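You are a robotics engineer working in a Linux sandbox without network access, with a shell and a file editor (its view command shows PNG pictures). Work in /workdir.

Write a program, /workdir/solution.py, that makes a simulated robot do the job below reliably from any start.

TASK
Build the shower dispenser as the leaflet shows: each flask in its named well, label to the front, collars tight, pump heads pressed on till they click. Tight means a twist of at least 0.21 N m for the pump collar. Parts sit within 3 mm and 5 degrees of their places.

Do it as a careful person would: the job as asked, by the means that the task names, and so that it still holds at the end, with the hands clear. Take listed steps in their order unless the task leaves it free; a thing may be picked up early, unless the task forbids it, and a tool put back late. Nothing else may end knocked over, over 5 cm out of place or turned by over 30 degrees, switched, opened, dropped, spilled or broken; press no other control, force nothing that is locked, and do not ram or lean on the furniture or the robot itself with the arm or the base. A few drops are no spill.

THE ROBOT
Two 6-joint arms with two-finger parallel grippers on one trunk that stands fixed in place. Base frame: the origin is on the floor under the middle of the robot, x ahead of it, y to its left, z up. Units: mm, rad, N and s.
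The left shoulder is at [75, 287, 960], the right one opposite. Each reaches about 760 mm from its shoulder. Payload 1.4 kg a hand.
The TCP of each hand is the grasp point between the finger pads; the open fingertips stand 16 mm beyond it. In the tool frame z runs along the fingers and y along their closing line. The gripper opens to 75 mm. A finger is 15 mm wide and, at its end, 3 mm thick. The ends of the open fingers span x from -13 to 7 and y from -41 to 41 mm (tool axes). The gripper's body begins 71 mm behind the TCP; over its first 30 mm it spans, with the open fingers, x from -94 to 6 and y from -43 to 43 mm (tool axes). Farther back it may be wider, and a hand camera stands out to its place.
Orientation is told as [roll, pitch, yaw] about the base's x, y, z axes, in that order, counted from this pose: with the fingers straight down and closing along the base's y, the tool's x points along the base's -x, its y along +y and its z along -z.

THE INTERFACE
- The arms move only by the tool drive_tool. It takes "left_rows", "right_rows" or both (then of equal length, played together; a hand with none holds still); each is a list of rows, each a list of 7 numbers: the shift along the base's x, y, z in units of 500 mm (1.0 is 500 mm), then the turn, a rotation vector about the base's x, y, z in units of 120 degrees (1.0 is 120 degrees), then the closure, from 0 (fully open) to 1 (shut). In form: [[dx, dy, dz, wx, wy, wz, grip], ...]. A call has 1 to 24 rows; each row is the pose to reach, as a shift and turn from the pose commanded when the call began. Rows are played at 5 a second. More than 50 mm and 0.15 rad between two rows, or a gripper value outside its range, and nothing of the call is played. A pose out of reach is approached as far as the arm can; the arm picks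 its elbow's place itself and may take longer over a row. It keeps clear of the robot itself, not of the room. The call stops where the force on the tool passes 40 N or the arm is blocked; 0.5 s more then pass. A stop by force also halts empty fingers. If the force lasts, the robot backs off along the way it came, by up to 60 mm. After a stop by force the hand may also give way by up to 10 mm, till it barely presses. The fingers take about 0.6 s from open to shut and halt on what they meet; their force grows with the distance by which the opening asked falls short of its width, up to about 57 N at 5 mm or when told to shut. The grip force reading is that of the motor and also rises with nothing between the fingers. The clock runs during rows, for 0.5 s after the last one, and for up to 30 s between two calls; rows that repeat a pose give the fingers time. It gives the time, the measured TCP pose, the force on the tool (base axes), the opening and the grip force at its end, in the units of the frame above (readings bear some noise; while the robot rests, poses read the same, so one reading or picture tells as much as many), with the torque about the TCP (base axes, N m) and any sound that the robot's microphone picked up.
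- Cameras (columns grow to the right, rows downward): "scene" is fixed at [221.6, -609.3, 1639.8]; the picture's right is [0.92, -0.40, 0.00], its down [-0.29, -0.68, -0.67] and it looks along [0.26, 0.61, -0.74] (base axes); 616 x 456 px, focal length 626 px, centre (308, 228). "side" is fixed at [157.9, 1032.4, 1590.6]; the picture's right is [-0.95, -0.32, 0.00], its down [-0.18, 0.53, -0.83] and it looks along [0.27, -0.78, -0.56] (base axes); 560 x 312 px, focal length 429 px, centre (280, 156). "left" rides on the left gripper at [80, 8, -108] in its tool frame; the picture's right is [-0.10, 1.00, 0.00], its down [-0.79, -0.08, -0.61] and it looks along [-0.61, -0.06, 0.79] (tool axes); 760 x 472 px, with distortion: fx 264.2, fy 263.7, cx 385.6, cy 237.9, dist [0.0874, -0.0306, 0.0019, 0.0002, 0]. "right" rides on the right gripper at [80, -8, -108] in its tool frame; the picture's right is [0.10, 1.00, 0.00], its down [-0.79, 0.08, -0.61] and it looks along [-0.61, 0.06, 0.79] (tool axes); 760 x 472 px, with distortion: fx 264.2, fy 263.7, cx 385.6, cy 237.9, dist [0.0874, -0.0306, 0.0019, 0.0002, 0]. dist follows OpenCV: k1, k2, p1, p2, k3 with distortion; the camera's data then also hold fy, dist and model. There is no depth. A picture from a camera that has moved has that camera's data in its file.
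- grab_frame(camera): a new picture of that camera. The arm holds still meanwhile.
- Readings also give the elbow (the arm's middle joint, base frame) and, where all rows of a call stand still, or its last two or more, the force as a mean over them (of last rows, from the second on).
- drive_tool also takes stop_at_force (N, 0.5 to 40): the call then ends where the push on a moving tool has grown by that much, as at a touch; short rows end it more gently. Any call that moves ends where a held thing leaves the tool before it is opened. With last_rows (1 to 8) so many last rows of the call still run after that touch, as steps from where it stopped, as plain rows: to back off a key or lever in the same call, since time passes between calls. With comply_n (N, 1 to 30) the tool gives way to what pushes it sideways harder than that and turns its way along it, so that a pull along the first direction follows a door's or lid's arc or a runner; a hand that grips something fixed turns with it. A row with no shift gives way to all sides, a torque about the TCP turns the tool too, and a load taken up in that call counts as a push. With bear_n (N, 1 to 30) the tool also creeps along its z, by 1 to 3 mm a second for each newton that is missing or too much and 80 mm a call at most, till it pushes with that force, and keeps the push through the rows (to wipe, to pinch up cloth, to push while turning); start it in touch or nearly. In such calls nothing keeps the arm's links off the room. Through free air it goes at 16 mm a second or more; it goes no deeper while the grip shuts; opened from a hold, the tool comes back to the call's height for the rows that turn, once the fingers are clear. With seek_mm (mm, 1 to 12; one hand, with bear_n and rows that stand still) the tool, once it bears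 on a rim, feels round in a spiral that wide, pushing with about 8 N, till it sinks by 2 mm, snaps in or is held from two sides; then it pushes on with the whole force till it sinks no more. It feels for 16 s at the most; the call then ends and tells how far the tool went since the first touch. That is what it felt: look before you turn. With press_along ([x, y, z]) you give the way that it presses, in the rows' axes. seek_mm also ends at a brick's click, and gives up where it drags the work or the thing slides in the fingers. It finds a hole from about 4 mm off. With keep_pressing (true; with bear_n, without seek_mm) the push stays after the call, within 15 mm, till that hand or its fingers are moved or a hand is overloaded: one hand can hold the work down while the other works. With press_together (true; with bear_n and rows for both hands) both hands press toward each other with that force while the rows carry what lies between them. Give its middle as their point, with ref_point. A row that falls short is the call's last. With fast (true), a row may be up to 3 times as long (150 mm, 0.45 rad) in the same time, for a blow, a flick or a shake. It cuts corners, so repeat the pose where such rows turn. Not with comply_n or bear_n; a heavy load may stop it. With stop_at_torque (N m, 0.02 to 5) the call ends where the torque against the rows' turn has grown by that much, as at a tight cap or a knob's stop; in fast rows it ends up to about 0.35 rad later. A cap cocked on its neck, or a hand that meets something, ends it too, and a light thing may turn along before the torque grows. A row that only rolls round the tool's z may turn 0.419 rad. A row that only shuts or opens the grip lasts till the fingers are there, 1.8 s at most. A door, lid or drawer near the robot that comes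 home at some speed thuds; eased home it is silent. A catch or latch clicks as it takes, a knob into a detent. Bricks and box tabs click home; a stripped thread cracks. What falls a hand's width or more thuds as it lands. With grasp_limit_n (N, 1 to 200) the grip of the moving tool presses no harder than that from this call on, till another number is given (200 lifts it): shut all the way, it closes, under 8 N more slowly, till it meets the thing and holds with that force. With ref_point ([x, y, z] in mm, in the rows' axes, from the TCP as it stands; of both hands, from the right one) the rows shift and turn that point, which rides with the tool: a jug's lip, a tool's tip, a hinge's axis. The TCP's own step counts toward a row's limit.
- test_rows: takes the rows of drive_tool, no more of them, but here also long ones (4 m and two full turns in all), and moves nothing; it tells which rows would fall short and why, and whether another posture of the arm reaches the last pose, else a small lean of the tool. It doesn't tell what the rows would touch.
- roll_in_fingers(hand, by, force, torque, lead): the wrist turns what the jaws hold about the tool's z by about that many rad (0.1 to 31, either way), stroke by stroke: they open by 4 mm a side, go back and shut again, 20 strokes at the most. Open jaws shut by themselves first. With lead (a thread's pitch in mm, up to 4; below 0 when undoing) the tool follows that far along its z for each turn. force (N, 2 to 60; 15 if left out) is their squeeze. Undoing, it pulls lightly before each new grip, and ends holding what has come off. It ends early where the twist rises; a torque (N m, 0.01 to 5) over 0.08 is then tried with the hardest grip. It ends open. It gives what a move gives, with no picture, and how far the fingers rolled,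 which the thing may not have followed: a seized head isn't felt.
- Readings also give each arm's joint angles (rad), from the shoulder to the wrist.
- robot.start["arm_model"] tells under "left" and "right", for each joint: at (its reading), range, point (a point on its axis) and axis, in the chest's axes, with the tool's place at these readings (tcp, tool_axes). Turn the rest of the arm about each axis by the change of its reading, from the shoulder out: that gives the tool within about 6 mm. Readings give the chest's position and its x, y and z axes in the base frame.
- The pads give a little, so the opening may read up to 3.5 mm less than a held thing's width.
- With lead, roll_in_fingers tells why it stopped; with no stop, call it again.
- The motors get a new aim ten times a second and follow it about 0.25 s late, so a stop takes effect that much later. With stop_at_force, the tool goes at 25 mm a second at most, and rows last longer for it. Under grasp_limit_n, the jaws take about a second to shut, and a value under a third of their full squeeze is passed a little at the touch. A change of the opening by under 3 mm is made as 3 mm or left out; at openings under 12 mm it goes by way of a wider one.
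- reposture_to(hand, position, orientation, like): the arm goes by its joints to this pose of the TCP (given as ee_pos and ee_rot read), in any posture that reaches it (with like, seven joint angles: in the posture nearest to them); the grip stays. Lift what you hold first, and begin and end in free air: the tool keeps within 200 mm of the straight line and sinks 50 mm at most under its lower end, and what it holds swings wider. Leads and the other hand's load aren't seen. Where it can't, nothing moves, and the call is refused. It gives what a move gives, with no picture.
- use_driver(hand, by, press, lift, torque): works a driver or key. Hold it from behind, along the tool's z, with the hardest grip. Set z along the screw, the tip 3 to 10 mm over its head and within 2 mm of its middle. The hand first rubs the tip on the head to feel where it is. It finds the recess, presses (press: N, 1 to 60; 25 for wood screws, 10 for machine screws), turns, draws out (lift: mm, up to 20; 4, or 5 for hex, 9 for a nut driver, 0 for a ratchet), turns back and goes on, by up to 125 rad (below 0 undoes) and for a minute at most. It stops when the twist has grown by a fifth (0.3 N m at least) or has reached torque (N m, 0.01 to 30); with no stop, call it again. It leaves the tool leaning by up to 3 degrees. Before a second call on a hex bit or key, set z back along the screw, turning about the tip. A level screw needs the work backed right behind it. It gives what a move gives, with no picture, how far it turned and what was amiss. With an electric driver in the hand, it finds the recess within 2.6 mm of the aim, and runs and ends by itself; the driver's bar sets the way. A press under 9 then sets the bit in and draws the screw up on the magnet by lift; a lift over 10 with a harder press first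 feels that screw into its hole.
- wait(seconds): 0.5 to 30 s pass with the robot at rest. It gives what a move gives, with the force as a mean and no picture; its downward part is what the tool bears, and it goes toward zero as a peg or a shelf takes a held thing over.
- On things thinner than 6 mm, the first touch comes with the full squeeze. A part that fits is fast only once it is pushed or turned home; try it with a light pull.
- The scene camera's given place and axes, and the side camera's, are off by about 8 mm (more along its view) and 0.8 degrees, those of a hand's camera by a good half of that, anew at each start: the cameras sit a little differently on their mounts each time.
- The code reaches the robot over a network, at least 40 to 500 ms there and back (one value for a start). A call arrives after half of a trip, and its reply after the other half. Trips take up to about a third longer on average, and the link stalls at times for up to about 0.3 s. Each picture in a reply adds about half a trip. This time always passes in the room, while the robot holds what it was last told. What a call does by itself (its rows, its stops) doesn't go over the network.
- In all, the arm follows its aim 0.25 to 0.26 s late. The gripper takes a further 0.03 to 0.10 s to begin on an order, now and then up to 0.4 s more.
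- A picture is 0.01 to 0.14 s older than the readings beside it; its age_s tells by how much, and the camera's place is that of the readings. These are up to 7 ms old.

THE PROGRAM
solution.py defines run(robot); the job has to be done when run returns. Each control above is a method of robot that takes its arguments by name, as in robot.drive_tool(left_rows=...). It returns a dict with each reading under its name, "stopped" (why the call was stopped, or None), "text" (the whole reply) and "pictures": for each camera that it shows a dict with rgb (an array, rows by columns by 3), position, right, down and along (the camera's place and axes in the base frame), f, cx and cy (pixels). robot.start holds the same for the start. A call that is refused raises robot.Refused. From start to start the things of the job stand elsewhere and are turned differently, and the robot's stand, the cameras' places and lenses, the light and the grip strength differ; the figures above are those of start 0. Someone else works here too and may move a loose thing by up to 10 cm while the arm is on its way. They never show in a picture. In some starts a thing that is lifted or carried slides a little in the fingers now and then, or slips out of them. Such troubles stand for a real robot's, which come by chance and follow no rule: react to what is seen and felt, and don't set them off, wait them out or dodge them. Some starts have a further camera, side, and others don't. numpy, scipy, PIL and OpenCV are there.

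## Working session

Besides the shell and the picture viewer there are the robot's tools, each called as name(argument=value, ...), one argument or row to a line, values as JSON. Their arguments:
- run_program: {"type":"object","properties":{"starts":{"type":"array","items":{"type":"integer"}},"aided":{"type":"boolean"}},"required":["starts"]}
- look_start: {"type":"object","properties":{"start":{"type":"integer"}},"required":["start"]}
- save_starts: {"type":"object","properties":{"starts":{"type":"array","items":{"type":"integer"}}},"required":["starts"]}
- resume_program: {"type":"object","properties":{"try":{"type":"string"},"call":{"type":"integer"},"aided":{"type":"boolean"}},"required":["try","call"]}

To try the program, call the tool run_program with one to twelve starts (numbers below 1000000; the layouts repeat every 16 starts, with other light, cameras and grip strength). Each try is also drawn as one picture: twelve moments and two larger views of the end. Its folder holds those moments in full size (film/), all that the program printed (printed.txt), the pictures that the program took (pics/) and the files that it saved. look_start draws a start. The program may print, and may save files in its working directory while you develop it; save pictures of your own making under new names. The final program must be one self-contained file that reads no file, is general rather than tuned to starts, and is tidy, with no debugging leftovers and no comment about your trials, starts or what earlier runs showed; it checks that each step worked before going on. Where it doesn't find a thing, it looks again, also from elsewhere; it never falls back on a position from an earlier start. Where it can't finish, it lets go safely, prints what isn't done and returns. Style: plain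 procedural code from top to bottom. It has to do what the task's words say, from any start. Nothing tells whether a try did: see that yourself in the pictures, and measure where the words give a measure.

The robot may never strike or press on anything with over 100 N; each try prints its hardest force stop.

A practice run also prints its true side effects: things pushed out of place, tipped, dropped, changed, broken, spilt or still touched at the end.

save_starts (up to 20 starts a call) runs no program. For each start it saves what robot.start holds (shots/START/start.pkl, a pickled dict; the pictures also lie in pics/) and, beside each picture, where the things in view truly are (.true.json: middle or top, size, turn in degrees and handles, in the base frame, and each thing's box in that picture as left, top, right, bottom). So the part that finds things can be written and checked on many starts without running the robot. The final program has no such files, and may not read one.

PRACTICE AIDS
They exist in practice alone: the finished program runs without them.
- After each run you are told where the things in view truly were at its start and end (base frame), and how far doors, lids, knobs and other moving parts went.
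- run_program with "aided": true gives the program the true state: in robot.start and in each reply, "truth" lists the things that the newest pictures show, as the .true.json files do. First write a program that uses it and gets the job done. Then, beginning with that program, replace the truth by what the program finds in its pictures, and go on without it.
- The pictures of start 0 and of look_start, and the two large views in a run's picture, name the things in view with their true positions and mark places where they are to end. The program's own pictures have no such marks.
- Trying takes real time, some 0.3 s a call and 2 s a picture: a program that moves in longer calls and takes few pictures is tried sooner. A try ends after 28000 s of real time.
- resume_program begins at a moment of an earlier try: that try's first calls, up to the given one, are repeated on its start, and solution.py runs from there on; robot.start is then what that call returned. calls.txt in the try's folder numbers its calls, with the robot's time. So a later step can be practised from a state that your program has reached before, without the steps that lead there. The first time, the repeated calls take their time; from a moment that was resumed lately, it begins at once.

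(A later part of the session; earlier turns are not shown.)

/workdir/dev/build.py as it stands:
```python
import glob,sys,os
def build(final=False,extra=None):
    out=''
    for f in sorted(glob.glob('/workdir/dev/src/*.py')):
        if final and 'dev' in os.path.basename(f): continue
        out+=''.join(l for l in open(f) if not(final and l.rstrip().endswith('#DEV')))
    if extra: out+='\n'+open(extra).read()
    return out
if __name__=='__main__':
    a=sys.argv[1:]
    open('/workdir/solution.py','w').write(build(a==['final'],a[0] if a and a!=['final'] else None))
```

```bash
cd /workdir && cat dev/src/40_move.py dev/src/50_find.py
```

```text
# ---------------------------------------------------------------- moving the hands
# To keep clear of things, a hand, its arm and what it holds are covered with balls: rows of
# (centre, radius).

class Trouble(Exception):
    """A step that did not work out and may be tried again."""


def balls_along(a, b, radius, count):
    return np.column_stack([np.linspace(a, b, count), np.full(count, radius)])


def moved_balls(T, balls):
    return np.column_stack([apply(T, balls[:, :3]), balls[:, 3]])


def finger_balls():
    balls = []
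    for z in np.arange(16, -66, -7):
        far, thick = (np.interp(-z, -FINGER_SECTIONS[:, 0], FINGER_SECTIONS[:, k]) for k in (1, 2))
        balls += [balls_along((far, y, z), (FINGER_NEAR_X, y, z), 0, int(3 - far / 9)) for y in (0, thick)]
    return np.vstack(balls)


def thinned(points, spacing):
    return points[np.unique((points / spacing).round(), axis=0, return_index=True)[1]]


def edge_points(kind):
    edges = np.vstack([one["edges"] for one in SHAPES[kind]["pieces"]])
    return thinned(np.linspace(edges[:, 0], edges[:, 1], 40).reshape(-1, 3), 0.5)


def skin_balls(kind):
    points = np.vstack([thinned(EDGE_POINTS[kind], 6), [one["points"].mean(0) for one in SHAPES[kind]["pieces"]]])
    return np.column_stack([points, np.zeros(len(points))])


FINGER_BALLS = finger_balls()
EDGE_POINTS = {kind: edge_points(kind) for kind in SHAPES}
SKIN_BALLS = {kind: skin_balls(kind) for kind in SHAPES}
PALM_BALLS = np.vstack([balls_along((x, -36, -76), (x, 36, -76), 15, 5) for x in (-6, -25, -44, -63, -82)]
                       + [balls_along((-44, 0, -115), (-44, 0, -215), 40, 4)])


def hand_balls(hand, width):
    """The balls of a hand at that opening, in the tool frame."""
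    camera = apply(S["mounts"][hand], (0, 0, -14))
    finger = FINGER_BALLS + [0, width / 2, 0, 0]
    return np.vstack([finger, finger * [1, -1, 1, 1], PALM_BALLS, [[*camera, 19]],
                      balls_along(camera, (-20, 0, -122), 8, 7)])


def arm_at(hand, T):
    """Coarse balls of the whole arm with its tool at T, and the room left to the arm's limits."""
    points, _, room = posture(hand, pose_to_read(hand, T, 1))
    points = apply(inv(board_pose(S["errors"])), points)
    links = [balls_along(points[k], points[k + 1], 48, 6) for k in (1, 2, 3)]
    tool = np.array([(-5, -25, -5, 25), (-5, 25, -5, 25), (-40, -20, -65, 56), (-40, 20, -65, 56),
                     (-44, 0, -150, 50), (85, 0, -118, 25), (35, 0, -118, 20)], float)
    return np.vstack(links + [moved_balls(T, tool)]), room


def between_balls(a, b):
    return (norm(a[:, None, :3] - b[:, :3], axis=2) - a[:, 3:] - b[:, 3]).min()


def boxed(pieces, T):
    corners = [apply(T, one["points"]) for one in pieces]
    return [(planes, points.min(0), points.max(0)) for planes, points in zip(placed(pieces, T), corners)]


def obstacles(ignore=()):
    """The solids of the parts that stand about, each with its bounding box."""
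    return [solid for part in parts_but([*ignore, *S["held"].values()])
            for solid in boxed(SHAPES[part["kind"]]["pieces"], part["pose"])]


def gap(balls, solids, least=25.0):
    """The distance between balls and solids, if it is less than least."""
    lows, highs = balls[:, :3] - balls[:, 3:], balls[:, :3] + balls[:, 3:]
    lowest, highest = lows.min(0), highs.max(0)
    for planes, low, high in solids:
        if (highest > low - least).all() and (lowest < high + least).all():
            near = balls[((highs > low - least) & (lows < high + least)).all(1)]
            least = ((near[:, :3] @ planes[:, :3].T + planes[:, 3]).max(1) - near[:, 3]).min(initial=least)
    return least


GROUND = boxed(GROUND_PIECES, np.eye(4))
WAY_HEIGHTS = (100, 130, 160, 185, 205, 230, 280)


def clearance(balls, T, solids):
    balls = moved_balls(T, balls)
    return gap(balls, solids) if gap(balls, GROUND) > 1 else -1.0


def plan_way(hand, goal):
    """Poses on a way to the goal that is in reach and clear of the parts and the other arm, or None."""
    start, balls, solids = tool_pose(hand), hand_balls(hand, opening(hand)), obstacles()
    other, part = arm_at(OTHER[hand], tool_pose(OTHER[hand]))[0], S["held"][hand]
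    if part:
        balls = np.vstack([balls, moved_balls(part["pose"], SKIN_BALLS[part["kind"]])])

    def margins(T):
        arm, room = arm_at(hand, T)
        return np.array([gap(moved_balls(T, balls), solids + GROUND), between_balls(arm, other) - S["berth"], room])

    at_start, at_goal = margins(start), margins(goal)
    if (at_goal < [0, 15, 0]).any():
        return None

    def free(T):
        near_ends = np.minimum(at_start + 0.1 * apart(T, start)[0], at_goal + 0.1 * apart(T, goal)[0]) - 4
        return (margins(T) > np.minimum([16, 25, 3], near_ends)).all()

    def detours(T, back):
        shift = back * unit((foot_of(hand) - T[:3, 3]) * [1, 1, 0])
        return [at(*shift[:2], height - T[2, 3]) @ T for height in (T[2, 3], *WAY_HEIGHTS) if height >= T[2, 3]]

    def leg(A, B):
        # A wide turn has to pass through the middle of the wrist's range.
        roll, ends = askew(hand, B) - askew(hand, A), [A, B]
        if abs(roll) > 120:
            ends.insert(1, hand_pose((A[:3, 3] + B[:3, 3]) / 2, yaw_of(A) + roll / 2, 180 - tilt_of(A)))
        poses = [T for pair in zip(ends, ends[1:]) for T in between(*pair, 15, 5)]
        return ends[1:] if all(free(T) for T in poses[1::3] + poses[::3] + poses[2::3]) else None

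    if leg(start, goal):
        return leg(start, goal)
    firsts, lasts = [], []
    for back in (0, 30, 70, 130):
        known = len(firsts), len(lasts)
        firsts += [T for T in detours(start, back) if leg(start, T)]
        lasts += [T for T in detours(goal, back) if leg(T, goal)]
        vias = [(A, B) for i, A in enumerate(firsts) for j, B in enumerate(lasts) if i >= known[0] or j >= known[1]]
        for A, B in sorted(vias, key=lambda via: apart(start, via[0])[0] + apart(*via)[0] + apart(via[1], goal)[0]):
            if leg(A, B):
                return [A, A, *leg(A, B), B, goal]
    return None


def has_lost(hand):
    part = S["held"][hand]
    return bool(part) and S["closure"][hand] == 1 and opening(hand) < 3


def command(hand, aims, **options):
    """Sends the motors through aims in the base frame."""
    for first in range(0, len(aims), 24):
        start, batch = S["aim"][hand], aims[first:first + 24]
        rows = [np.r_[(aim[:3, 3] - start[:3, 3]) / 500, turn_vector(aim[:3, :3] @ start[:3, :3].T) / 120,
                      S["closure"][hand]].tolist() for aim in batch]
        try:
            S["reading"] = S["robot"].drive_tool(**{hand + "_rows": rows}, **options)
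        except S["robot"].Refused as refusal:
            raise Trouble(f"a move was refused ({refusal})") from refusal
        S["aim"][hand] = batch[-1]
        S["heard"] += S["reading"]["text"]
        if "meet the other arm" in S["reading"]["text"]:
            S["berth"] += 30
        if S["reading"]["stopped"] or "out of reach" in S["reading"]["text"]:
            S["aim"][hand] = read_pose(hand)
            raise Trouble(f"the {hand} hand stopped short ({S['reading']['stopped'] or 'out of reach'})")
        if any(has_lost(side) for side in HANDS):
            raise Trouble("a part slipped out of the fingers")


def hang_free(hand):
    """In free air the tool rests at the motors' aim, whatever a stop has done to that aim."""
    if apart(S["aim"][hand], read_pose(hand))[0] > 5:
        S["aim"][hand] = read_pose(hand)


def drive(hand, poses, step=35.0):
    """Moves the tool through poses; the motors' aim keeps the lead that it has over the tool."""
    lead, aims = inv(read_pose(hand)) @ S["aim"][hand], [S["aim"][hand]]
    for T in poses:
        aims += between(aims[-1], pose_to_read(hand, T) @ lead, step)
    command(hand, aims[1:])


def bear(hand, poses, force=(0, 0, 0), step=8.0, **options):
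    """Moves the tool through poses while it pushes on what it touches with a force."""
    aims = [S["aim"][hand]]
    for T in poses:
        aims += between(aims[-1], aim_for_force(hand, pose_to_read(hand, T), force), step)
    command(hand, aims[1:], **options)


def settle(hand, goal, within=1.0):
    """Moves straight to the goal and corrects until the tool is that near to it (mm and degrees)."""
    start = tool_pose(hand)
    for _ in range(5):
        if max(apart(tool_pose(hand), goal)) < within:
            return
        drive(hand, [goal], 12)
        if apart(S["aim"][hand], read_pose(hand))[0] > 15:
            bear(hand, [start], step=12)
            raise Trouble(f"something is in the way of the {hand} hand")
    if max(apart(tool_pose(hand), goal)) > within + 3:
        raise Trouble(f"the {hand} hand does not get to its place")


def travel(hand, goal, may_park=True):
    """Takes the tool through free air to the goal; the other arm makes way if it has to."""
    if max(apart(tool_pose(hand), goal)) < 5:
        return
    poses = plan_way(hand, goal)
    if poses is None and may_park:
        park(OTHER[hand])
        poses = plan_way(hand, goal)
    if poses is None:
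        raise Trouble(f"no free way for the {hand} hand")
    drive(hand, poses)
    hang_free(hand)


def park(hand):
    travel(hand, inv(board_pose(S["errors"])) @ hand_pose((320, 340 * HANDS[hand], 990), -20 * HANDS[hand], 30), False)


def set_jaws(hand, width, force=200):
    S["closure"][hand] = float(np.clip(1 - width / 75, 0, 1))
    command(hand, [S["aim"][hand]], grasp_limit_n=force)


def felt(hand):
    """Force and torque on the tool, in the board's axes."""
    R = board_pose(S["errors"])[:3, :3]
    return np.r_[S["reading"][hand + "_wrist_force"] @ R, S["reading"][hand + "_ft_torque"] @ R]


def watch(hand, point, bearing, elevation, distance, other_poses=()):
    """Aims a hand's camera at a point from about that side, clear of the other hand's coming poses."""
    balls, solids, other = hand_balls(hand, 75), obstacles(), OTHER[hand]
    other_arm = np.vstack([arm_at(other, T)[0] for T in [tool_pose(other), *other_poses]])
    options = itertools.product(range(-90, 91, 15), (-10, 0, 12, 24), (0, 40, 80, 140), (-36, -18, 0, 18, 36))
    for swing, rise, farther, aside in sorted(options, key=lambda option: norm(np.divide(option, (20, 15, 45, 30)))):
        way = turn([0, 0, bearing + swing]) @ turn([0, elevation + rise, 0])[:, 0]
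        eye = point - (distance + farther) * way
        T = hand_pose(eye, bearing + swing + aside, 70 - elevation - rise) @ at(*-S["mounts"][hand][:3, 3])
        arm, room = arm_at(hand, T)
        if room < 12 or between_balls(arm, other_arm) < 40 + S["berth"]:
            continue
        if gap(moved_balls(T, balls), solids + GROUND) < 24:
            continue
        if crossed(np.array([point - 45 * way]), eye, [solid[0] for solid in solids])[0]:
            continue
        log("watch", hand, point, bearing + swing, elevation + rise, distance + farther, aside)  #DEV
        travel(hand, T)
        if opening(hand) < 70:
            set_jaws(hand, 75)
        return
    park(hand)


# ---------------------------------------------------------------- finding the parts

SUPPLY = {"left": {"kinds": ("flask",), "middle": (-20, 250, 60)},
          "right": {"kinds": ("stem", "head", "collar"), "middle": (-10, -275, 20)}}
# The ways in which a part can rest on a level, as (tilt, spin about its own axis), each with the
# yaws at which it looks different.
UPRIGHT = (0, 0)
RESTS = {"flask": {UPRIGHT: range(0, 90, 15), (90, 0): range(0, 360, 15)},
         "stem": {(84.4, 0): range(0, 360, 12), (105.7, 0): range(0, 360, 12)},
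         "collar": {UPRIGHT: [0], (180, 0): [0], (90, 0): range(0, 360, 30)},
         "head": dict.fromkeys([UPRIGHT, (180, 0), (74, 107.5), (74, -107.5), (31, 180)], range(0, 360, 30))}
# Logarithms of red and of blue over green.
TINTS = {"shampoo": (0.35, -1.3), "conditioner": (0.05, -0.1), "shower gel": (-0.55, -0.3)}
NAME_HEIGHT = 60.5
ROUND = ("stem", "collar")


def of_kind(kind):
    return [part for part in S["parts"] if part["kind"] == kind]


def missing(kind):
    return len(WELL_Y) - len(of_kind(kind))


def loose(kind):
    return [part for part in parts_but(S["held"].values()) if part["kind"] == kind and "well" not in part]


def built(name, kind):
    """The part of that kind that has been set into the named well, or None."""
    return next((part for part in of_kind(kind) if part.get("well") == name), None)


def middle_of(kind, T):
    return apply(T, UP * SHAPES[kind]["height"] / 2)


def ground_at(x, y):
    """The height of the rack, the holder, the board or the table at a place."""
    for part in S["rack"], S["holder"]:
        if (placed(SHAPES[part["kind"]]["pieces"], part["pose"])[0] @ [x, y, 20, 1] < 0).all():
            return HOLDER_TOP
    return 0.0 if (np.abs([x, y]) < BOARD_HALF).all() else TABLE_Z


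def attitude(yaw, tilt, spin):
    return turn([0, 0, yaw]) @ turn([0, tilt, 0]) @ turn([0, 0, spin])


def at_rest(kind, place, R):
    """The pose of a part that rests in attitude R with its middle over a place."""
    T = frame(R, [0, 0, 0])
    lowest = min(apply(T, one["points"])[:, 2].min() for one in SHAPES[kind]["pieces"])
    return at(*place[:2] - middle_of(kind, T)[:2], ground_at(*place[:2]) - lowest) @ T


def spread_about(P, sizes):
    """The spread of a part at pose P that shifts along and turns about the axes in which P is given."""
    return np.array([to_six(inv(P) @ from_six(0.01 * motion) @ P) * 100 for motion in np.diag(sizes)])


def on_its_side(T):
    return abs(T[2, 2]) < 0.9


def resting(part, shift, yaw, tip=0.1):
    """The spread of a part that rests on a known level. On its side, it may be propped up by tip degrees."""
    kind, T = part["kind"], part["pose"]
    if not on_its_side(T):
        tip, yaw = 0.1, 0.1 if kind in ROUND else yaw
    return spread_about(at(*-middle_of(kind, T)) @ T, [shift, shift, tip / 2, tip, tip, yaw])


def in_fingers(part, slide):
    """The spread of a held part, which may slide and swing between the pads."""
    return np.vstack([spread_about(part["pose"], [slide, 0.05, slide, 0.2, 1.5 * slide, 0.2]),
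                      [0, 0, 0, 0, 0, 1.5 if part["kind"] == "head" else 0]])


def survey(hand, point):
    """Views of a place from the fixed cameras and, with a hand's camera, from three sides."""
    point, views = np.array(point, float), [look(camera) for camera in S["mounts"] if camera not in HANDS]
    for swing in (45, 0, -50):
        watch(hand, point, bearing_to(hand, point) + swing * HANDS[hand], 45, 315)
        views.append(look(hand))
    return [view for view in views if view["located"]]


def face_rows(view, flask, face, heights):
    """The mean colours of level strips on a flask's face, and the pixels per mm there; 0 if it is hidden."""
    T = pose_of(flask) @ at(0, 0, 0, 90 * face)
    points = apply(T, [[(-24.6, y, z) for y in range(-12, 13)] for z in heights])
    pixels = project(view, points)
    facing = unit(view["pose"][:3, 3] - points.mean((0, 1))) @ T[:3, :3] @ FRONT
    if facing < 0.2 or not in_sight(view, points[::3, ::6].reshape(-1, 3), [flask]).all():
        return None, 0.0
    along, upward = unit(pixels[0, -1] - pixels[0, 0]), pixels[-1, 12] - pixels[0, 12]
    return sample(view, pixels).mean(1), abs(along[0] * upward[1] - along[1] * upward[0]) / np.ptp(heights)


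def read_label(flask, views):
    """Weighs up which face bears the line with the name, and makes that the flask's front."""
    for view, face in itertools.product(views, range(4)):
        colours, scale = face_rows(view, flask, face, NAME_HEIGHT + np.arange(-7.5, 7.6, 0.5))
        if scale > 0.25:
            light = np.log(ndimage.gaussian_filter1d(colours.sum(1), 1.5) + 10)
            ink = (np.minimum(light[:-22], light[22:]) - light[11:-11]).max()
            expected = 0.16 * min(scale, 0.8) ** 2
            flask["ink"][face] += min(scale, 1.2) ** 3 * np.clip(ink / expected - 0.5, -0.5, 1.0)
            log("  ink", flask.get("name"), view["camera"], view.get("n"), face, scale, round(float(ink), 3), round(float(expected), 3))  #DEV
    front = flask["ink"].argmax()
    flask["ink"], flask["pose"] = np.roll(flask["ink"], -front), flask["pose"] @ at(0, 0, 0, 90 * front)


def front_known(part):
    return part["kind"] != "flask" or part["ink"][0] > 0.08


def name_by_colour(flask, views):
    """The name, among those not given yet, that suits the colour of a flask's body; None if that is hidden."""
    rows = [face_rows(view, flask, face, np.arange(z, z + 7)) for view in views for face in range(4) for z in (15, 32)]
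    colours = [colours for colours, scale in rows if scale]
    if not colours:
        return None
    red, green, blue = np.log(np.vstack(colours) + 5).T
    tint = np.median([red - green, blue - green], axis=1)
    log("  tint", tint)  #DEV
    names = [name for name in TINTS if all(other.get("name") != name for other in of_kind("flask"))]
    return min(names, key=lambda name: norm((tint - TINTS[name]) * [1, 0.6]))


def refit(part, views, spread, least=0.3):
    """Corrects a part's pose from the views. Tells whether it is there."""
    T, match = fit_part(part["kind"], pose_of(part), views, spread, [part])
    if match >= least:
        set_pose(part, T)
        if part["kind"] == "flask":
            read_label(part, views)
    return match >= least


def share_in_sight(part, view):
    return in_sight(view, apply(part["pose"], shape_marks(part["kind"], part["pose"], view)[:, :3])).mean()


def has_room(kind, T, least, ignore=()):
    return gap(moved_balls(T, SKIN_BALLS[kind]), obstacles(ignore)) > least


def search(kind, views, centre, rests):
    """Likely poses, round a place, of parts that aren't known yet; the best come first."""
    line = np.arange(-150, 151, 50)
    poses = [at_rest(kind, (x, y), attitude(yaw, *rest)) for x in centre[0] + line for y in centre[1] + line
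             for rest in rests for yaw in RESTS[kind][rest]]
    tried, fits = [], []
    for _, T in scan(kind, views, poses, 27, 3, 4):
        fresh = all(apart(T, other)[0] > 10 or T[:3, 2] @ other[:3, 2] < 0.5 for other in tried)
        if len(tried) < 14 and fresh and has_room(kind, T, -5):
            tried.append(T)
            guess = {"kind": kind, "pose": at_rest(kind, middle_of(kind, T), T[:3, :3])}
            DEV["quiet"] = True  #DEV
            fits.append(fit_part(kind, guess["pose"], views, resting(guess, 4, 15, 5)))
            DEV["quiet"] = False  #DEV
    fits.sort(key=lambda result: -result[1])
    log("search", kind, [(*middle_of(kind, T).round().tolist(), round(float(yaw_of(T))), round(float(tilt_of(T))), round(float(m), 2)) for T, m in fits[:6]])  #DEV
    return [T for T, match in fits if match > 0.25]


def find_spout(head, views):
    """Tries every way in which a head's spout may point, and keeps the one that fits best."""
    up = head["pose"][2, :3]
    spins = (0, 2 * np.degrees(np.arctan2(up[1], up[0]))) if on_its_side(head["pose"]) else range(0, 360, 30)
    poses = [head["pose"] @ at(0, 0, 0, spin) for spin in spins]
    DEV["quiet"] = True  #DEV
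    fits = [fit_part("head", T, views, resting({**head, "pose": T}, 0.7, 10)) for T in poses]
    DEV["quiet"] = False  #DEV
    log("spout", [(round(float(yaw_of(T))), round(float(m), 2)) for T, m in sorted(fits, key=lambda result: -result[1])[:5]])  #DEV
    head["pose"] = max(fits, key=lambda result: result[1])[0]


def add_parts(kind, views, centre, rests):
    """Takes note of the parts of a kind that the views show round a place and that aren't known yet."""
    for T in search(kind, views, centre, rests) if missing(kind) else []:
        part = {"kind": kind, "pose": T, "ink": np.zeros(4)}
        if not missing(kind) or not has_room(kind, T, -3):
            continue
        if kind == "head":
            find_spout(part, views)
        if kind == "flask":
            part["name"] = name_by_colour(part, views)
        # Any straight edge looks like half of a long part that lies along it.
        least = 0.45 if on_its_side(T) and SHAPES[kind]["height"] > 100 else 0.37
        if part.get("name", kind) and refit(part, views, resting(part, 1, 2, 2), least):
            S["parts"].append(part)


def forget(part):
    S["last seen"][part["kind"]] = middle_of(part["kind"], pose_of(part))[:2]
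    S["parts"] = parts_but([part])


def search_rack(views):
    refit(S["rack"], views, [2, 0.1, 0.1, 0.1, 0.1, 0.1])
    for x in RACK_HOLES:
        stem = {"kind": "stem", "pose": S["rack"]["pose"] @ at(x, 0, RACK_FLOOR)}
        if missing("stem") and has_room("stem", stem["pose"], 0, [S["rack"]]):
            if refit(stem, views, resting(stem, 1, 0)):
                S["parts"].append(stem)


def take_stock(hand):
    """Finds afresh the parts that are on a hand's side. A flask that still stands there keeps what is known of it."""
    kinds, middle = SUPPLY[hand]["kinds"], SUPPLY[hand]["middle"]
    views = survey(hand, middle)
    for part in [part for kind in kinds for part in loose(kind) if norm(part["pose"][:3, 3] - middle) < 160]:
        if part["kind"] != "flask" or on_its_side(part["pose"]) or not refit(part, views, resting(part, 1.5, 2), 0.33):
            S["parts"] = parts_but([part])
    for kind in kinds:
        if kind == "stem":
            search_rack(views)
        else:
            add_parts(kind, views, middle, [UPRIGHT] if hand in S["unseen sides"] else RESTS[kind])
    S["unseen sides"] = [side for side in S["unseen sides"] if side != hand]
    log("STOCK", [(p.get("name", p["kind"]), *p["pose"][:2, 3].round().tolist(), round(yaw_of(p["pose"])), *(p["ink"].round(2).tolist() if p["kind"] == "flask" else [])) for kind in kinds for p in loose(kind)])  #DEV


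def find_again(kind):
    """Searches for a part that has gone missing: round the place where it was last seen, then all along the board."""
    count, last = missing(kind), S["last seen"].get(kind, np.zeros(2))
    places = [last] + [np.array([-40, y]) for y in (-380, -130, 130, 380)]
    for place in sorted(places, key=lambda place: norm(place - last)):
        point = np.r_[place, 20.0]
        hand = min(HANDS, key=lambda hand: norm(point - foot_of(hand)))
        add_parts(kind, survey(hand, point), point, RESTS[kind])
        if missing(kind) < count:
            return
    raise Trouble(f"a {kind} is nowhere to be seen")
```

```bash
cd /workdir && cat dev/src/60_handle.py
```

```text
# ---------------------------------------------------------------- picking up and setting in

# pads: the height at which the pads grip the part's axis, and where that lies along the tool's z and x;
# headings: from where the fingers may come; pinches, leans: further grips, to turn a fallen part over;
# approach: the last, straight way along the fingers; seat: the height at which the part comes to
# rest when it is set in; hover: how far above that it arrives; stages: the heights above the seat
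# at which it is looked at, then lined up, then checked on its way down.
HANDLING = {
    "flask": {"hand": "left", "pads": (78, -2, 0), "headings": range(0, 360, 90), "approach": 70, "squeeze": 35,
              "pinches": [(78, 2, 0), (50, 2, 0), (25, 2, 0)], "leans": range(10, 360, 20),
              "seat": WELL_FLOOR, "hover": 46, "stages": (41, 37, 22, 0)},
    "stem": {"hand": "right", "pads": (111.5, 9, 0), "headings": range(0, 360, 15), "approach": 50, "squeeze": 25,
             "pinches": [(108, 13, 2.6), (82, 12, 2.6), (50, 14.5, 2.6)], "leans": range(10, 360, 20),
             "seat": WELL_FLOOR + FLASK_TOP - STEM_FLANGE, "hover": 107, "stages": (103, 100, 80, 30, 12, 0)},
    "collar": {"hand": "right", "pads": (14.5, 8, 0), "headings": range(0, 360, 15), "approach": 50, "squeeze": 30,
               "pinches": [(11, 10.5, 2.6)], "leans": [way + lean for way in range(0, 360, 90) for lean in (25, 50, 55)],
               "seat": THREAD_START, "hover": 51, "stages": (28, 24, 15, 4)},
    "head": {"hand": "right", "pads": (22, 5, 0), "approach": 50, "squeeze": 200,
             "headings": [side + aside for side in (0, 180) for aside in (0, -15, 15, -30, 30, -52, 52, -72, 72)],
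             "pinches": [(20.5, 14.2, 2.6), (8, 13, 2.6)], "leans": range(-160, 161, 10),
             "seat": 154.0, "hover": 19, "stages": (14, 10, 0)},
}
LIFT = 50.0
LEAST_CLEARANCE = 2.5
# How much wider than a part the jaws are to take it and to leave it: as a rule, and where it is cramped.
TO_TAKE, TO_LEAVE = np.array([18.0, 7.0]), np.array([12.0])
FREE_SPOTS = {"left": [(-60, 250), (-60, 195), (-60, 305), (10, 200), (10, 300)],
              "right": [(-85, -258), (-55, -265), (0, -260), (55, -260), (-50, -460)]}
# Where to try next, along and across the hand's heading, if a part does not go in.
NUDGES = [(0, 0), (-1.2, 0), (1.2, 0), (-0.5, 1.3), (-0.5, -1.3), (-2.5, 0), (0, 2.5), (0, -2.5)]


def seat_of(name, kind):
    """The pose in which a part comes to rest in the named well; on a flask it shares half of the flask's turn."""
    flask = built(name, "flask")
    return at(WELL_X, WELL_Y[name], HANDLING[kind]["seat"], yaw_of(flask["pose"]) / 2 if flask else 0)


def grip_pose(kind, heading, lean, pads=None):
    """The tool's pose in the frame of the part that it grips."""
    height, beyond, aside = pads or HANDLING[kind]["pads"]
    return hand_pose((0, 0, height), heading, lean) @ at(-aside, 0, -beyond)


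def contacts(kind, grip, margin=-1.0):
    """How far from the middle of the jaws each finger meets the part, if its outline is grown by a margin."""
    x, y, z = apply(inv(grip), EDGE_POINTS[kind]).T
    far = np.interp(-z, -FINGER_SECTIONS[:, 0], FINGER_SECTIONS[:, 1])
    y = y[(z < FINGER_SECTIONS[0, 0] + margin) & (x > far - margin) & (x < FINGER_NEAR_X + margin)]
    return y.max(initial=0), -y.min(initial=0)


def is_sure(kind, grip, within=1.0):
    """Whether the pads meet a part evenly and well inside their outline, and the palm stays off it."""
    x, _, z = apply(inv(grip), SKIN_BALLS[kind][:, :3]).T
    return np.ptp([contacts(kind, grip, margin) for margin in (1.2, -2)]) < within and not ((z < -52) & (x < 15)).any()


def grips_for(kind, all_pads, leans):
    """Sure grips, in rows of (width, grips). A part that is taken by one grip of a row can be left by any other."""
    rows = [[grip_pose(kind, heading, lean, pads) for heading in HANDLING[kind]["headings"]]
            for pads in all_pads for lean in leans]
    rows = rows if kind in ROUND else [[grip] for row in rows for grip in row]
    return [(sum(contacts(kind, row[0])), row) for row in rows if is_sure(kind, row[0])]


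GRIPS = {kind: grips_for(kind, [way["pads"]], range(20, 71, 5)) for kind, way in HANDLING.items()}
TURNING_GRIPS = {kind: grips_for(kind, way["pinches"], way["leans"]) for kind, way in HANDLING.items()}


def jaws_at(hand, kind, T, widths, solids, lift=0.0):
    """The first of some openings with which a hand comes to T and lifts from there freely, and its clearance."""
    poses = [raised(T, lift)] + [T @ at(0, 0, -share * HANDLING[kind]["approach"]) for share in (0, 0.5, 1)]
    for width in widths:
        clear = min(clearance(hand_balls(hand, width), pose, solids) for pose in poses)
        if clear > LEAST_CLEARANCE:
            break
    return width, clear


def ease(hand, kind, T, widths, solids, lift=LIFT):
    """How comfortably a hand, open by one of the widths, comes to T and lifts from there."""
    if T[2, 2] > -0.3 or abs(T[2, 1]) > 0.36:
        return -np.inf
    room = 99.0
    for pose in raised(T, lift), T, T @ at(0, 0, -HANDLING[kind]["approach"]):
        room = min(room, posture(hand, pose_to_read(hand, pose, 1))[2])
        if room < 5:
            return -np.inf
    width, clear = jaws_at(hand, kind, T, widths, solids, lift)
    strain = abs(askew(hand, T)) / 30 + (180 - tilt_of(T)) / 20 + 20 * abs(T[2, 1]) + widths[0] - width
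    return min(room, 40) / 4 + min(clear, 12) - strain if clear > LEAST_CLEARANCE else -np.inf


def best_grips(hand, part, T, grips, spare=TO_TAKE, lift=LIFT):
    """For each row of grips on a part at pose T: the greatest ease, and the tool's pose that has it."""
    kind, solids = part["kind"], obstacles([part])
    table = np.array([[ease(hand, kind, T @ grip, width + spare, solids, lift) for grip in row]
                      for width, row in grips])
    return table.max(1), [T @ row[k] for (_, row), k in zip(grips, table.argmax(1))]


def seat_grips(hand, part, seat):
    return best_grips(hand, part, seat, GRIPS[part["kind"]], TO_LEAVE, HANDLING[part["kind"]]["hover"])


def free_spots(hand, part):
    """The poses in which a hand could let go of a part."""
    kind, rests = part["kind"], list(RESTS[part["kind"]])
    if kind == "flask":
        rests += [(90, spin) for spin in (90, 180, 270)]
    if kind == "head" and tilt_of(pose_of(part)) > 120:
        # The hand can't lay it down all the way; it sinks onto its side from here.
        rests += [(101, 107.5), (101, -107.5)]
    spots = [at_rest(kind, place, attitude(yaw, tilt, spin)) for place in FREE_SPOTS[hand] for tilt, spin in rests
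             for yaw in ([0] if kind in ROUND and tilt % 180 == 0 else range(0, 360, 30))]
    return [T for T in spots if has_room(kind, T, 12, [part])]


def plan_turn(hand, part, seat):
    """The first of the fewest moves after which a part can be gripped for its seat: (spot, take, leave) or None."""
    grips, spots = GRIPS[part["kind"]] + TURNING_GRIPS[part["kind"]], free_spots(hand, part)
    taking, takes = best_grips(hand, part, part["pose"], grips)
    if not spots or taking.max() == -np.inf:
        return None
    eases, tools = zip(*[best_grips(hand, part, spot, grips, TO_TAKE[:1]) for spot in spots])
    holding = np.r_[seat_grips(hand, part, seat)[0], np.full(len(TURNING_GRIPS[part["kind"]]), -np.inf)]
    for _ in range(6):
        leaving = np.array(eases) + (eases + holding).max(1, keepdims=True)
        spot, row = np.unravel_index((taking + leaving).argmax(), leaving.shape)
        if taking[row] + leaving[spot, row] > -np.inf:
            log("TURN", hand, part["kind"], _ + 1, yaw_of(part["pose"]), tilt_of(part["pose"]), "to", spots[spot][:3, 3], yaw_of(spots[spot]), tilt_of(spots[spot]))  #DEV
            return spots[spot], takes[row], tools[spot][row]
        holding = leaving.max(0)
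    return None


def draw_back(hand, kind):
    hang_free(hand)
    bear(hand, [tool_pose(hand) @ at(0, 0, -HANDLING[kind]["approach"])], step=12)


def take_hold(hand, part, tool):
    """Brings the tool to that pose at a part, following the part by sight, and grips it."""
    kind, grip = part["kind"], inv(part["pose"]) @ tool
    width, back = sum(contacts(kind, grip)), at(0, 0, -HANDLING[kind]["approach"])
    wide = jaws_at(hand, kind, tool, width + TO_TAKE, obstacles([part]))[0]
    shift, least = (0.5, 0.2) if kind == "stem" and tilt_of(part["pose"]) < 10 else (2.5, 0.25)

    def still_there():
        view = look(hand)
        there = refit(part, [view], resting(part, shift, 3), least) or share_in_sight(part, view) < 0.55
        return there and max(apart(part["pose"] @ grip, tool)) < 10

    log("TAKE", part.get("name", kind), hand, round(yaw_of(tool)), round(180 - tilt_of(tool)))  #DEV
    travel(hand, tool @ back)
    set_jaws(hand, wide)
    if still_there():
        settle(hand, part["pose"] @ grip @ back, 5)
        settle(hand, part["pose"] @ grip @ at(0, 0, -8), 2.5)
        if still_there() or kind in ROUND:
            settle(hand, part["pose"] @ grip, 1.3)
            set_jaws(hand, 0, HANDLING[kind]["squeeze"])
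            if -4 < opening(hand) - width < 2:
                return
            set_jaws(hand, max(wide, opening(hand) + 7))
        draw_back(hand, kind)
    if "well" not in part:
        forget(part)
    raise Trouble(f"the {kind} is not where it was seen")


def pick_up(hand, part, goal, take, leave):
    """Grips and lifts a part. A round part's frame is spun so that the tool is at leave when the part is at its goal."""
    spin = inv(part["pose"]) @ take @ inv(leave) @ goal
    take_hold(hand, part, take)
    S["held"][hand] = part
    set_pose(part, part["pose"] @ spin)
    start = tool_pose(hand)
    for nudge in NUDGES[:4]:
        bear(hand, [at(*nudge, LIFT) @ start])
        if tool_pose(hand)[2, 3] > start[2, 3] + LIFT - 15:
            return
        bear(hand, [start])
    let_go(hand)
    raise Trouble(f"the {part['kind']} is stuck")


def check_held(hand, cameras):
    """Finds out how the held part sits in the fingers, which keep its axis midway between them. Gives the views."""
    part, views = S["held"][hand], [look(camera) for camera in cameras]
    axis, foot = part["pose"][:3, 2], part["pose"][:3, 3]
    part["pose"] = about(foot - axis * (axis @ foot), np.degrees(np.cross(axis, axis * [1, 0, 1]))) @ part["pose"]
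    part["pose"][1, 3] = 0
    if not refit(part, views, in_fingers(part, 3)) and not refit(part, views, in_fingers(part, 9), 0.21):
        raise Trouble(f"the {part['kind']} can't be made out in the fingers")
    return views


def lower(hand, seat, heights):
    """Lowers the held part onto its seat in stages. Gives the height that is left where it comes to rest."""
    part = S["held"][hand]
    for height in heights:
        drive(hand, [raised(seat, height) @ inv(part["pose"])], 6)
        log("  stage", height, (turn([0, 0, -yaw_of(tool_pose(hand))]) @ (pose_of(part) - seat)[:3, 3]).round(1))  #DEV
        if pose_of(part)[2, 3] > seat[2, 3] + height + 3.5:
            break
    if heights[-1] <= 0:
        bear(hand, [tool_pose(hand)], -2 * UP)
    return pose_of(part)[2, 3] - seat[2, 3]


def let_go(hand):
    part = S["held"][hand]
    bear(hand, [tool_pose(hand)])
    part["pose"], S["held"][hand] = pose_of(part), None
    set_jaws(hand, opening(hand) + 1 + TO_LEAVE[0])
    draw_back(hand, part["kind"])


def stand_down(hand, spot):
    """Puts the held part down. Unless it is seen to stand upright there, it has to be searched for again."""
    part = S["held"][hand]
    travel(hand, raised(spot, LIFT) @ inv(part["pose"]))
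    refit(part, [look(hand)], in_fingers(part, 4))
    settle(hand, raised(spot, LIFT - 7) @ inv(part["pose"]), 1.5)
    lower(hand, spot, [8, -1])
    let_go(hand)
    part["pose"] = spot
    log("PUT", true_parts(part["kind"]))  #DEV
    stands = tilt_of(spot) < 10 and refit(part, [look(hand)], resting(part, 4, 5), 0.28)
    if not stands:
        forget(part)
    for swing in (0, -55, 55):
        if stands and not front_known(part):
            watch(hand, middle_of("flask", part["pose"]), swing, 30, 200)
            refit(part, [look(hand)], resting(part, 1.5, 2))


def put_away(hand):
    """Puts the held part down in a free place, or a stem into the rack."""
    part = S["held"][hand]
    kind, solids, spots = part["kind"], obstacles(), free_spots(hand, part)
    if kind == "stem":
        holes = [S["rack"]["pose"] @ at(x, 0, RACK_FLOOR) for x in RACK_HOLES]
        spots += [T for T in holes if has_room(kind, T, 10, [S["rack"]])]
    if kind in ROUND:
        spots = [T @ at(0, 0, 0, spin) for T in spots for spin in range(0, 360, 15)]
    if not spots:
        raise Trouble(f"there is no room to put the {kind} down")
    widths = opening(hand) + TO_LEAVE
    stand_down(hand, max(spots, key=lambda T: ease(hand, kind, T @ inv(part["pose"]), widths, solids) - tilt_of(T)))


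def turn_round(hand, part, seat):
    """Puts a part down again so that it comes nearer to a grip for its seat. Tells whether that could be done."""
    plan = plan_turn(hand, part, seat)
    if plan:
        pick_up(hand, part, *plan)
        stand_down(hand, plan[0])
    return bool(plan)


def clear_out(hand, part):
    """Takes a part out of a cramped place by whatever grip there is room for. Tells whether there is one."""
    kind, grips = part["kind"], []
    for share, beyond, heading, lean in itertools.product((0.25, 0.5, 0.75), (10, 14), range(0, 360, 15),
                                                          range(-15, 66, 5)):
        point = apply(part["pose"], share * SHAPES[kind]["height"] * UP)
        grip = inv(part["pose"]) @ hand_pose(point, heading, lean) @ at(-2.6, 0, -beyond)
        sides = contacts(kind, grip)
        grip = grip @ at(0, (sides[0] - sides[1]) / 2)
        if sum(sides) < 60 and is_sure(kind, grip, 4):
            grips.append((sum(sides), [grip]))
    eases, tools = best_grips(hand, part, part["pose"], grips)
    if eases.max() == -np.inf:
        return False
    tool = tools[np.argmax(eases - [abs(width - SHAPES[kind]["width"]) for width, _ in grips])]
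    log("TURN", hand, kind, "c", (eases > -np.inf).sum(), sum(contacts(kind, inv(part["pose"]) @ tool)))  #DEV
    pick_up(hand, part, part["pose"], tool, tool)
    put_away(hand)
    return True


def candidates(name, kind):
    """The loose parts that may go into a well; if one sits askew there already, that one alone."""
    parts = [part for part in loose(kind) if part.get("name", name) == name]
    return [part for part in parts if apart(part["pose"], seat_of(name, kind))[0] < 20] or parts


def fetch(kind):
    """Picks up a loose part in a grip by which it can be set in, and notes the well that it is bound for."""
    own = HANDLING[kind]["hand"]
    names = [name for name in sorted(WELL_Y, key=lambda name: HANDS[own] * WELL_Y[name]) if not built(name, kind)]
    S["bound for"] = None
    for _ in range(9):
        while missing(kind):
            find_again(kind)
        pairs = [(name, candidates(name, kind)) for name in (names if kind == "flask" else names[:1])]
        for hand, (name, parts) in itertools.product((own, OTHER[own]), pairs):
            seat, options = seat_of(name, kind), []
            for part in filter(front_known, parts):
                taking, takes = best_grips(hand, part, part["pose"], GRIPS[kind])
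                leaving, leaves = seat_grips(hand, part, seat)
                options += zip(taking + leaving, [part] * len(takes), takes, leaves)
            score, part, take, leave = max(options, key=lambda option: option[0], default=[-np.inf] * 4)
            log("grip", hand, name, kind, score)  #DEV
            if score > -np.inf:
                S["bound for"] = name
                pick_up(hand, part, seat, take, leave)
                return
        tries = [(hand, part, name) for hand in (own, OTHER[own]) for name, parts in pairs for part in parts]
        if not (any(turn_round(hand, part, seat_of(name, kind)) for hand, part, name in tries)
                or any(clear_out(hand, part) for hand, part, _ in tries)):
            break
    raise Trouble(f"no {kind} can be gripped so that it goes in")


def stand_by(hand, kind, seat, tool):
    """Has the other hand watch a seat from the side, clear of the tool that is to work there."""
    hover = HANDLING[kind]["hover"]
    watch(OTHER[hand], seat[:3, 3] + UP * (hover + (-10 if kind == "collar" else 7)), yaw_of(tool) + 80 * HANDS[hand],
          25, 220, [tool, raised(tool, hover), tool @ at(0, 0, -HANDLING[kind]["approach"])])


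def seen_aside(name, views):
    """How far from the middle of a well the neck of its flask, and what is on that, appears in the views."""
    parts = [part for part in S["parts"] if part.get("well") == name]
    poses = [at(WELL_X, WELL_Y[name], part["pose"][2, 3], yaw_of(part["pose"])) for part in parts]

    def neck_marks(T, view):
        marks = np.vstack([moved_marks(P, seen_marks(part["kind"], T @ P, view, [part]))
                           for part, P in zip(parts, poses)])
        return marks[marks[:, 2] > 100]

    ways, shifts = [0.15 * np.eye(3)], [np.zeros(3)]
    for view in views if parts else []:
        x, _, match = fit(neck_marks, np.eye(4), [view], np.diag([1.7, 1.7, 1.7, 0.01, 0.01, 0.01]) ** 2)
        if match > 0.2:
            ways.append(unit(np.cross(UP, poses[0][:3, 3] - view["pose"][:3, 3])))
            shifts.append(ways[-1] @ x[:3])
        log("  neck", view.get("n"), x[:3].round(1), match)  #DEV
    return np.linalg.lstsq(np.vstack(ways), np.hstack(shifts), rcond=None)[0]


def set_in(hand, name):
    """Carries the held part over its well, lines it up by sight from two sides and lowers it. Gives its seat."""
    part, cameras = S["held"][hand], [hand, OTHER[hand]]
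    kind, hover, stages = part["kind"], HANDLING[part["kind"]]["hover"], HANDLING[part["kind"]]["stages"]
    seat = seat_of(name, kind)

    def tool_at(height):
        return raised(seat, height) @ inv(part["pose"])

    stand_by(hand, kind, seat, tool_at(0))
    for _ in range(3):
        travel(hand, tool_at(hover))
        views = check_held(hand, cameras)
        if max(apart(tool_pose(hand), tool_at(hover))) < 7:
            break
    if kind == "head":
        refit(built(name, "flask"), views, [1, 1, 0.3, 0.2, 0.2, 1.5])
    heading = turn([0, 0, yaw_of(tool_at(0))])
    for nudge in NUDGES:
        settle(hand, tool_at(stages[0]), 2)
        seat = at(*seen_aside(name, check_held(hand, cameras)) + heading[:, :2] @ nudge) @ seat_of(name, kind)
        settle(hand, tool_at(stages[1]), 1.0)
        left = lower(hand, seat, stages[2:])
        if left > stages[-1] + 2.5 or kind == "head":
            check_held(hand, cameras)
            left = pose_of(part)[2, 3] - seat[2, 3]
        log("LEFT", left, seat[:2, 3], [t for t in true_parts(kind) if abs(t[0][1] - seat[1, 3]) < 40])  #DEV
        # A collar may rest on the stem's step; it drops over that as soon as it is free.
        if left < stages[-1] + 3.8:
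            return seat
        bear(hand, [raised(tool_pose(hand), 5)])
    drive(hand, [tool_at(hover)], 8)
    raise Trouble(f"the {kind} does not go in")


def sits_at(hand, part, seat):
    """Looks with both hands whether a part that has been let go sits in its place."""
    kind = part["kind"]
    part["pose"] = raised(seat, min(part["pose"][2, 3] - seat[2, 3], 2))
    yaw = 0.1 if kind in ROUND else 2
    if not refit(part, [look("left"), look("right")], [1, 1, 4, 1, 1, yaw]):
        point = middle_of(kind, seat)
        watch(hand, point, bearing_to(hand, point), 25, 180)
        if not refit(part, [look("left"), look("right")], [3, 3, 6, 7, 7, 3 * yaw], 0.24):
            return False
    deviation = inv(seat) @ part["pose"]
    log("SITS", kind, to_six(deviation), [t for t in true_parts(kind) if abs(t[0][1] - seat[1, 3]) < 40])  #DEV
    return (norm(middle_of(kind, deviation)[:2]) < 5 and deviation[2, 3] < (8 if kind == "collar" else 3.5)
            and tilt_of(deviation) < 6 and (kind in ROUND or abs(yaw_of(deviation)) < 5 and front_known(part)))
```

```bash
cd /workdir && cat dev/src/70_screw.py dev/src/90_run.py
```

```text
# ---------------------------------------------------------------- screwing down and pressing on

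TIGHT = 0.3  # N m, with a margin over what is asked
HEAD_HOME = 146.0
MOST_LEAD = 105.0  # the motors take an aim farther from the tool for a blocked arm


def choose_stroke(collar):
    """The hand, its lean and the widest range of headings through which it can turn the collar."""
    solids, here, choices = obstacles([collar]), at(*collar["pose"][:3, 3]), []
    for hand, lean in itertools.product(HANDS, range(15, 61, 5)):
        balls, first = hand_balls(hand, SHAPES["collar"]["width"] + 10), None
        for heading in range(130, -131, -5):
            T = here @ grip_pose("collar", heading, lean)
            if arm_at(hand, T)[1] < 13 or clearance(balls, raised(T, THREAD_END - here[2, 3]), solids) < 4.5:
                first = None
                continue
            first = heading if first is None else min(first, heading + 120)
            if first - heading >= 40:
                cost = 1080 / (first - heading) + lean / 2.5 + abs(askew(hand, T) + (first - heading) / 2) / 50
                choices.append((cost, hand, lean, first, heading))
    if not choices:
        raise Trouble("no hand can get at the collar")
    log("stroke", min(choices))  #DEV
    return min(choices)[1:]


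def screw_down(name):
    """Turns a collar down stroke by stroke, following the thread, till it withstands a firm twist."""
    collar, width = built(name, "collar"), SHAPES["collar"]["width"]
    hand, lean, first, last = choose_stroke(collar)

    def tool_at(heading, sink=0.0):
        return at(WELL_X, WELL_Y[name], collar["pose"][2, 3] - sink) @ grip_pose("collar", heading, lean)

    def arc(start, end):
        return np.linspace(start, end, int(abs(end - start) / 6.7) + 2)[1:]

    def swing_to(end):
        bear(hand, [tool_at(heading) for heading in arc(yaw_of(tool_pose(hand)), end)], step=30)

    def withstands():
        start = yaw_of(tool_pose(hand))
        for heading in np.arange(start - 5, max(start - 26, last - 6), -5):
            bear(hand, [tool_at(heading)] * 3)
            log("TWIST", felt(hand))  #DEV
            if felt(hand)[5] > TIGHT:
                bear(hand, [tool_pose(hand)])
                return True
        return False

    ahead = np.clip(-askew(hand, tool_at(0)), last, first)
    outside = at(*turn([0, 0, ahead]) @ [-45, 0, 25]) @ tool_at(ahead)
    park(OTHER[hand])
    travel(hand, outside)
    set_jaws(hand, width + 10)
    look(hand)
    settle(hand, tool_at(ahead), 2.5)
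    look(hand)
    for _ in range(1800 // (first - last)):
        swing_to(first)
        collar["pose"] = at(WELL_X, WELL_Y[name], collar["pose"][2, 3])
        refit(collar, [look(hand)], [0.5, 0.5, 2, 0.1, 0.1, 0.1])
        log("STROKE", collar["pose"][2, 3], [t for word in ("collar", "flask") for t in true_parts(word) if abs(t[0][1] - WELL_Y[name]) < 40])  #DEV
        settle(hand, tool_at(first), 2)
        set_jaws(hand, 0, 32)
        try:
            bear(hand, [tool_at(heading, (first - heading) / 360 * THREAD_PITCH) for heading in arc(first, last)],
                 -1.5 * UP, 30, stop_at_torque=TIGHT)
        except Trouble:
            if "torque" in (S["reading"]["stopped"] or "") and collar["pose"][2, 3] < THREAD_END + 4.5:
                collar["fast"] = withstands()
        collar["pose"] = raised(collar["pose"], (yaw_of(tool_pose(hand)) - first) / 360 * THREAD_PITCH)
        set_jaws(hand, width + 10)
        hang_free(hand)
        if collar.get("fast"):
            break
    swing_to(ahead)
    bear(hand, [outside], step=12)
    if not collar.get("fast"):
        raise Trouble(f"the {name} collar does not get tight")


def press_down(hand, goal):
    """Presses the gripped head straight down, harder and harder. Tells whether it clicked."""
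    extra, S["heard"] = np.zeros(3), ""
    here = pose_to_read(hand, goal)
    for force in (8, 14, 18, 21, 24, 27, 30, 33):
        if "snap" in S["heard"] or apart(aim_for_force(hand, here, extra - force * UP), here)[0] > MOST_LEAD:
            break
        bear(hand, [goal] * 4, extra - force * UP)
        log("PRESS", force, extra, [t for t in true_parts("head") if abs(t[0][1] - goal[1, 3]) < 40])  #DEV
        extra += np.clip(0.6 * (felt(hand)[:3] - force * UP), -3, 3)
    bear(hand, [goal], -2 * UP, 12)
    return "snap" in S["heard"]


def press_home(name):
    """Presses on a head that has not clicked yet, with the hand that can press the hardest there."""
    head = built(name, "head")
    solids, choices = obstacles([head]), []
    for hand, heading, lean in itertools.product(HANDS, range(-45, 46, 15), range(15, 61, 5)):
        T = head["pose"] @ grip_pose("head", heading, lean)
        if ease(hand, "head", T, SHAPES["head"]["width"] + TO_TAKE[:1], solids, 10) > -np.inf:
            here = pose_to_read(hand, T)
            choices.append((apart(aim_for_force(hand, here, -20 * UP), here)[0], hand, heading, lean))
    if not choices:
        raise Trouble(f"no hand can get at the {name} head")
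    _, hand, heading, lean = min(choices)
    seat, grip = seat_of(name, "head"), grip_pose("head", heading, lean)
    stand_by(hand, "head", seat, head["pose"] @ grip)
    take_hold(hand, head, head["pose"] @ grip)
    clicked = press_down(hand, at(*head["pose"][:2, 3], HEAD_HOME, yaw_of(seat)) @ grip)
    set_jaws(hand, SHAPES["head"]["width"] + 12)
    draw_back(hand, "head")
    head["fast"] = sits_at(hand, head, seat) and (clicked or head["pose"][2, 3] < HEAD_HOME + 1.2)
    if not head["fast"]:
        raise Trouble(f"the {name} head does not click home")


# ---------------------------------------------------------------- the job

def get_ready(robot):
    """Finds the board and calibrates the cameras."""
    holder, rack = {"kind": "holder", "pose": np.eye(4)}, {"kind": "rack", "pose": at(*RACK_PLACE)}
    S.clear()
    S.update({"robot": robot, "reading": robot.start, "holder": holder, "rack": rack, "parts": [holder, rack],
              "held": dict.fromkeys(HANDS), "closure": dict.fromkeys(HANDS, 0.0), "heard": "", "last seen": {},
              "berth": 0, "bound for": None, "unseen sides": list(HANDS), "random": np.random.default_rng(0)})
    S["aim"] = {hand: read_pose(hand) for hand in HANDS}
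    start_calibration()
    pictures = robot.start["pictures"]
    cameras = [camera for camera in ("scene", "side", "left", "right") if camera in pictures]
    for _ in range(2):
        views = [new_view(camera, pictures[camera]) for camera in cameras]
        for view in views[-2:]:
            find_fingers(view)
        if any(find_board(view) for view in views):
            for view in views:
                if not view.get("located"):
                    locate(view)
            S["parts"].append({"kind": "trunk", "pose": inv(board_pose(S["errors"]))})
            return
        for hand in HANDS:
            park(hand)
        pictures = {camera: robot.grab_frame(camera=camera)["pictures"][camera] for camera in cameras}
    raise Trouble("the kit board is nowhere to be seen")


def fit_one(kind):
    """Sets one more part of a kind into the dispenser."""
    if not any(S["held"].values()):
        fetch(kind)
    hand = "left" if S["held"]["left"] else "right"
    part, name = S["held"][hand], S["bound for"]
    seat = set_in(hand, name)
    clicked = kind == "head" and press_down(hand, raised(seat, HEAD_HOME - seat[2, 3]) @ inv(part["pose"]))
    if kind == "head" and not clicked:
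        check_held(hand, [hand, OTHER[hand]])
        if pose_of(part)[2, 3] > seat[2, 3] + 1:
            raise Trouble("the head does not go onto the stem")
    let_go(hand)
    sits = sits_at(hand, part, seat_of(name, kind))
    if not sits and not clicked:
        raise Trouble(f"the {name} {kind} does not sit right")
    part.update(well=name, fast=clicked and sits)


def steps_left():
    """What is still to do, in the leaflet's order: (words, function, argument)."""
    steps = [(f"find the parts on the {hand}", take_stock, hand) for hand in S["unseen sides"]]
    for kind in HANDLING:
        steps += [(f"fit the {name} {kind}", fit_one, kind) for name in WELL_Y if not built(name, kind)]
        unfixed = [name for name in WELL_Y if not (built(name, kind) or {}).get("fast")]
        if kind == "collar":
            steps += [(f"tighten the {name} collar", screw_down, name) for name in unfixed]
        if kind == "head":
            steps += [(f"press the {name} head home", press_home, name) for name in unfixed]
    return steps


def free_hands(keep):
    """Opens the jaws that hold nothing of their own, and puts a held part down unless it is to be kept."""
    S["reading"] = S["robot"].wait(seconds=1)
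    for hand in filter(has_lost, HANDS):
        log("LOST", S["held"][hand]["kind"], true_parts(S["held"][hand]["kind"]))  #DEV
        forget(S["held"][hand])
        S["held"][hand] = None
    for hand in HANDS:
        if S["held"][hand] and not keep:
            put_away(hand)
        elif not S["held"][hand] and S["closure"][hand] == 1:
            bear(hand, [tool_pose(hand)], step=12)
            set_jaws(hand, opening(hand) + 15)
            hang_free(hand)


def recover(failures):
    """After a step has failed: frees the hands and finds out whether the loose parts are still in their places."""
    free_hands(keep=S["bound for"] and failures % 2)
    if not any(S["held"].values()):
        take_stock("right" if all(built(name, "flask") for name in WELL_Y) else "left")


def build():
    failures = 0
    while steps_left():
        checkpoint(steps_left()[0][0])  #DEV
        try:
            if failures:
                recover(failures)
            _, step, argument = steps_left()[0]
            step(argument)
            failures = 0
        except Trouble as trouble:
            log("TROUBLE", trouble)  #DEV
            failures += 1
            if failures == 6:
                raise


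def finish():
    """Lets go of everything and takes the hands away."""
    for step, argument in (free_hands, False), (park, "left"), (park, "right"):
        try:
            step(argument)
        except Trouble as trouble:
            print(f"While clearing up, {trouble}.")


def run(robot):
    robot = Spy(robot)  #DEV
    try:
        get_ready(robot)
        build()
        print("The dispenser is built.")
    except Trouble as trouble:
        print(f"Stopped, as {trouble}. Not done: " + "; ".join(words for words, _, _ in steps_left()) + ".")
    finally:  #DEV
        robot.save()  #DEV
    finish()
    checkpoint("end")  #DEV
```

```bash
cd /workdir/dev && python build.py && cp -r src src_old6 && python -c "import ast;ast.parse(open('/workdir/solution.py').read())" && tail -5 ../solution.py
```

```text
        print(f"Stopped, as {trouble}. Not done: " + "; ".join(words for words, _, _ in steps_left()) + ".")
    finally:  #DEV
        robot.save()  #DEV
    finish()
    checkpoint("end")  #DEV
```

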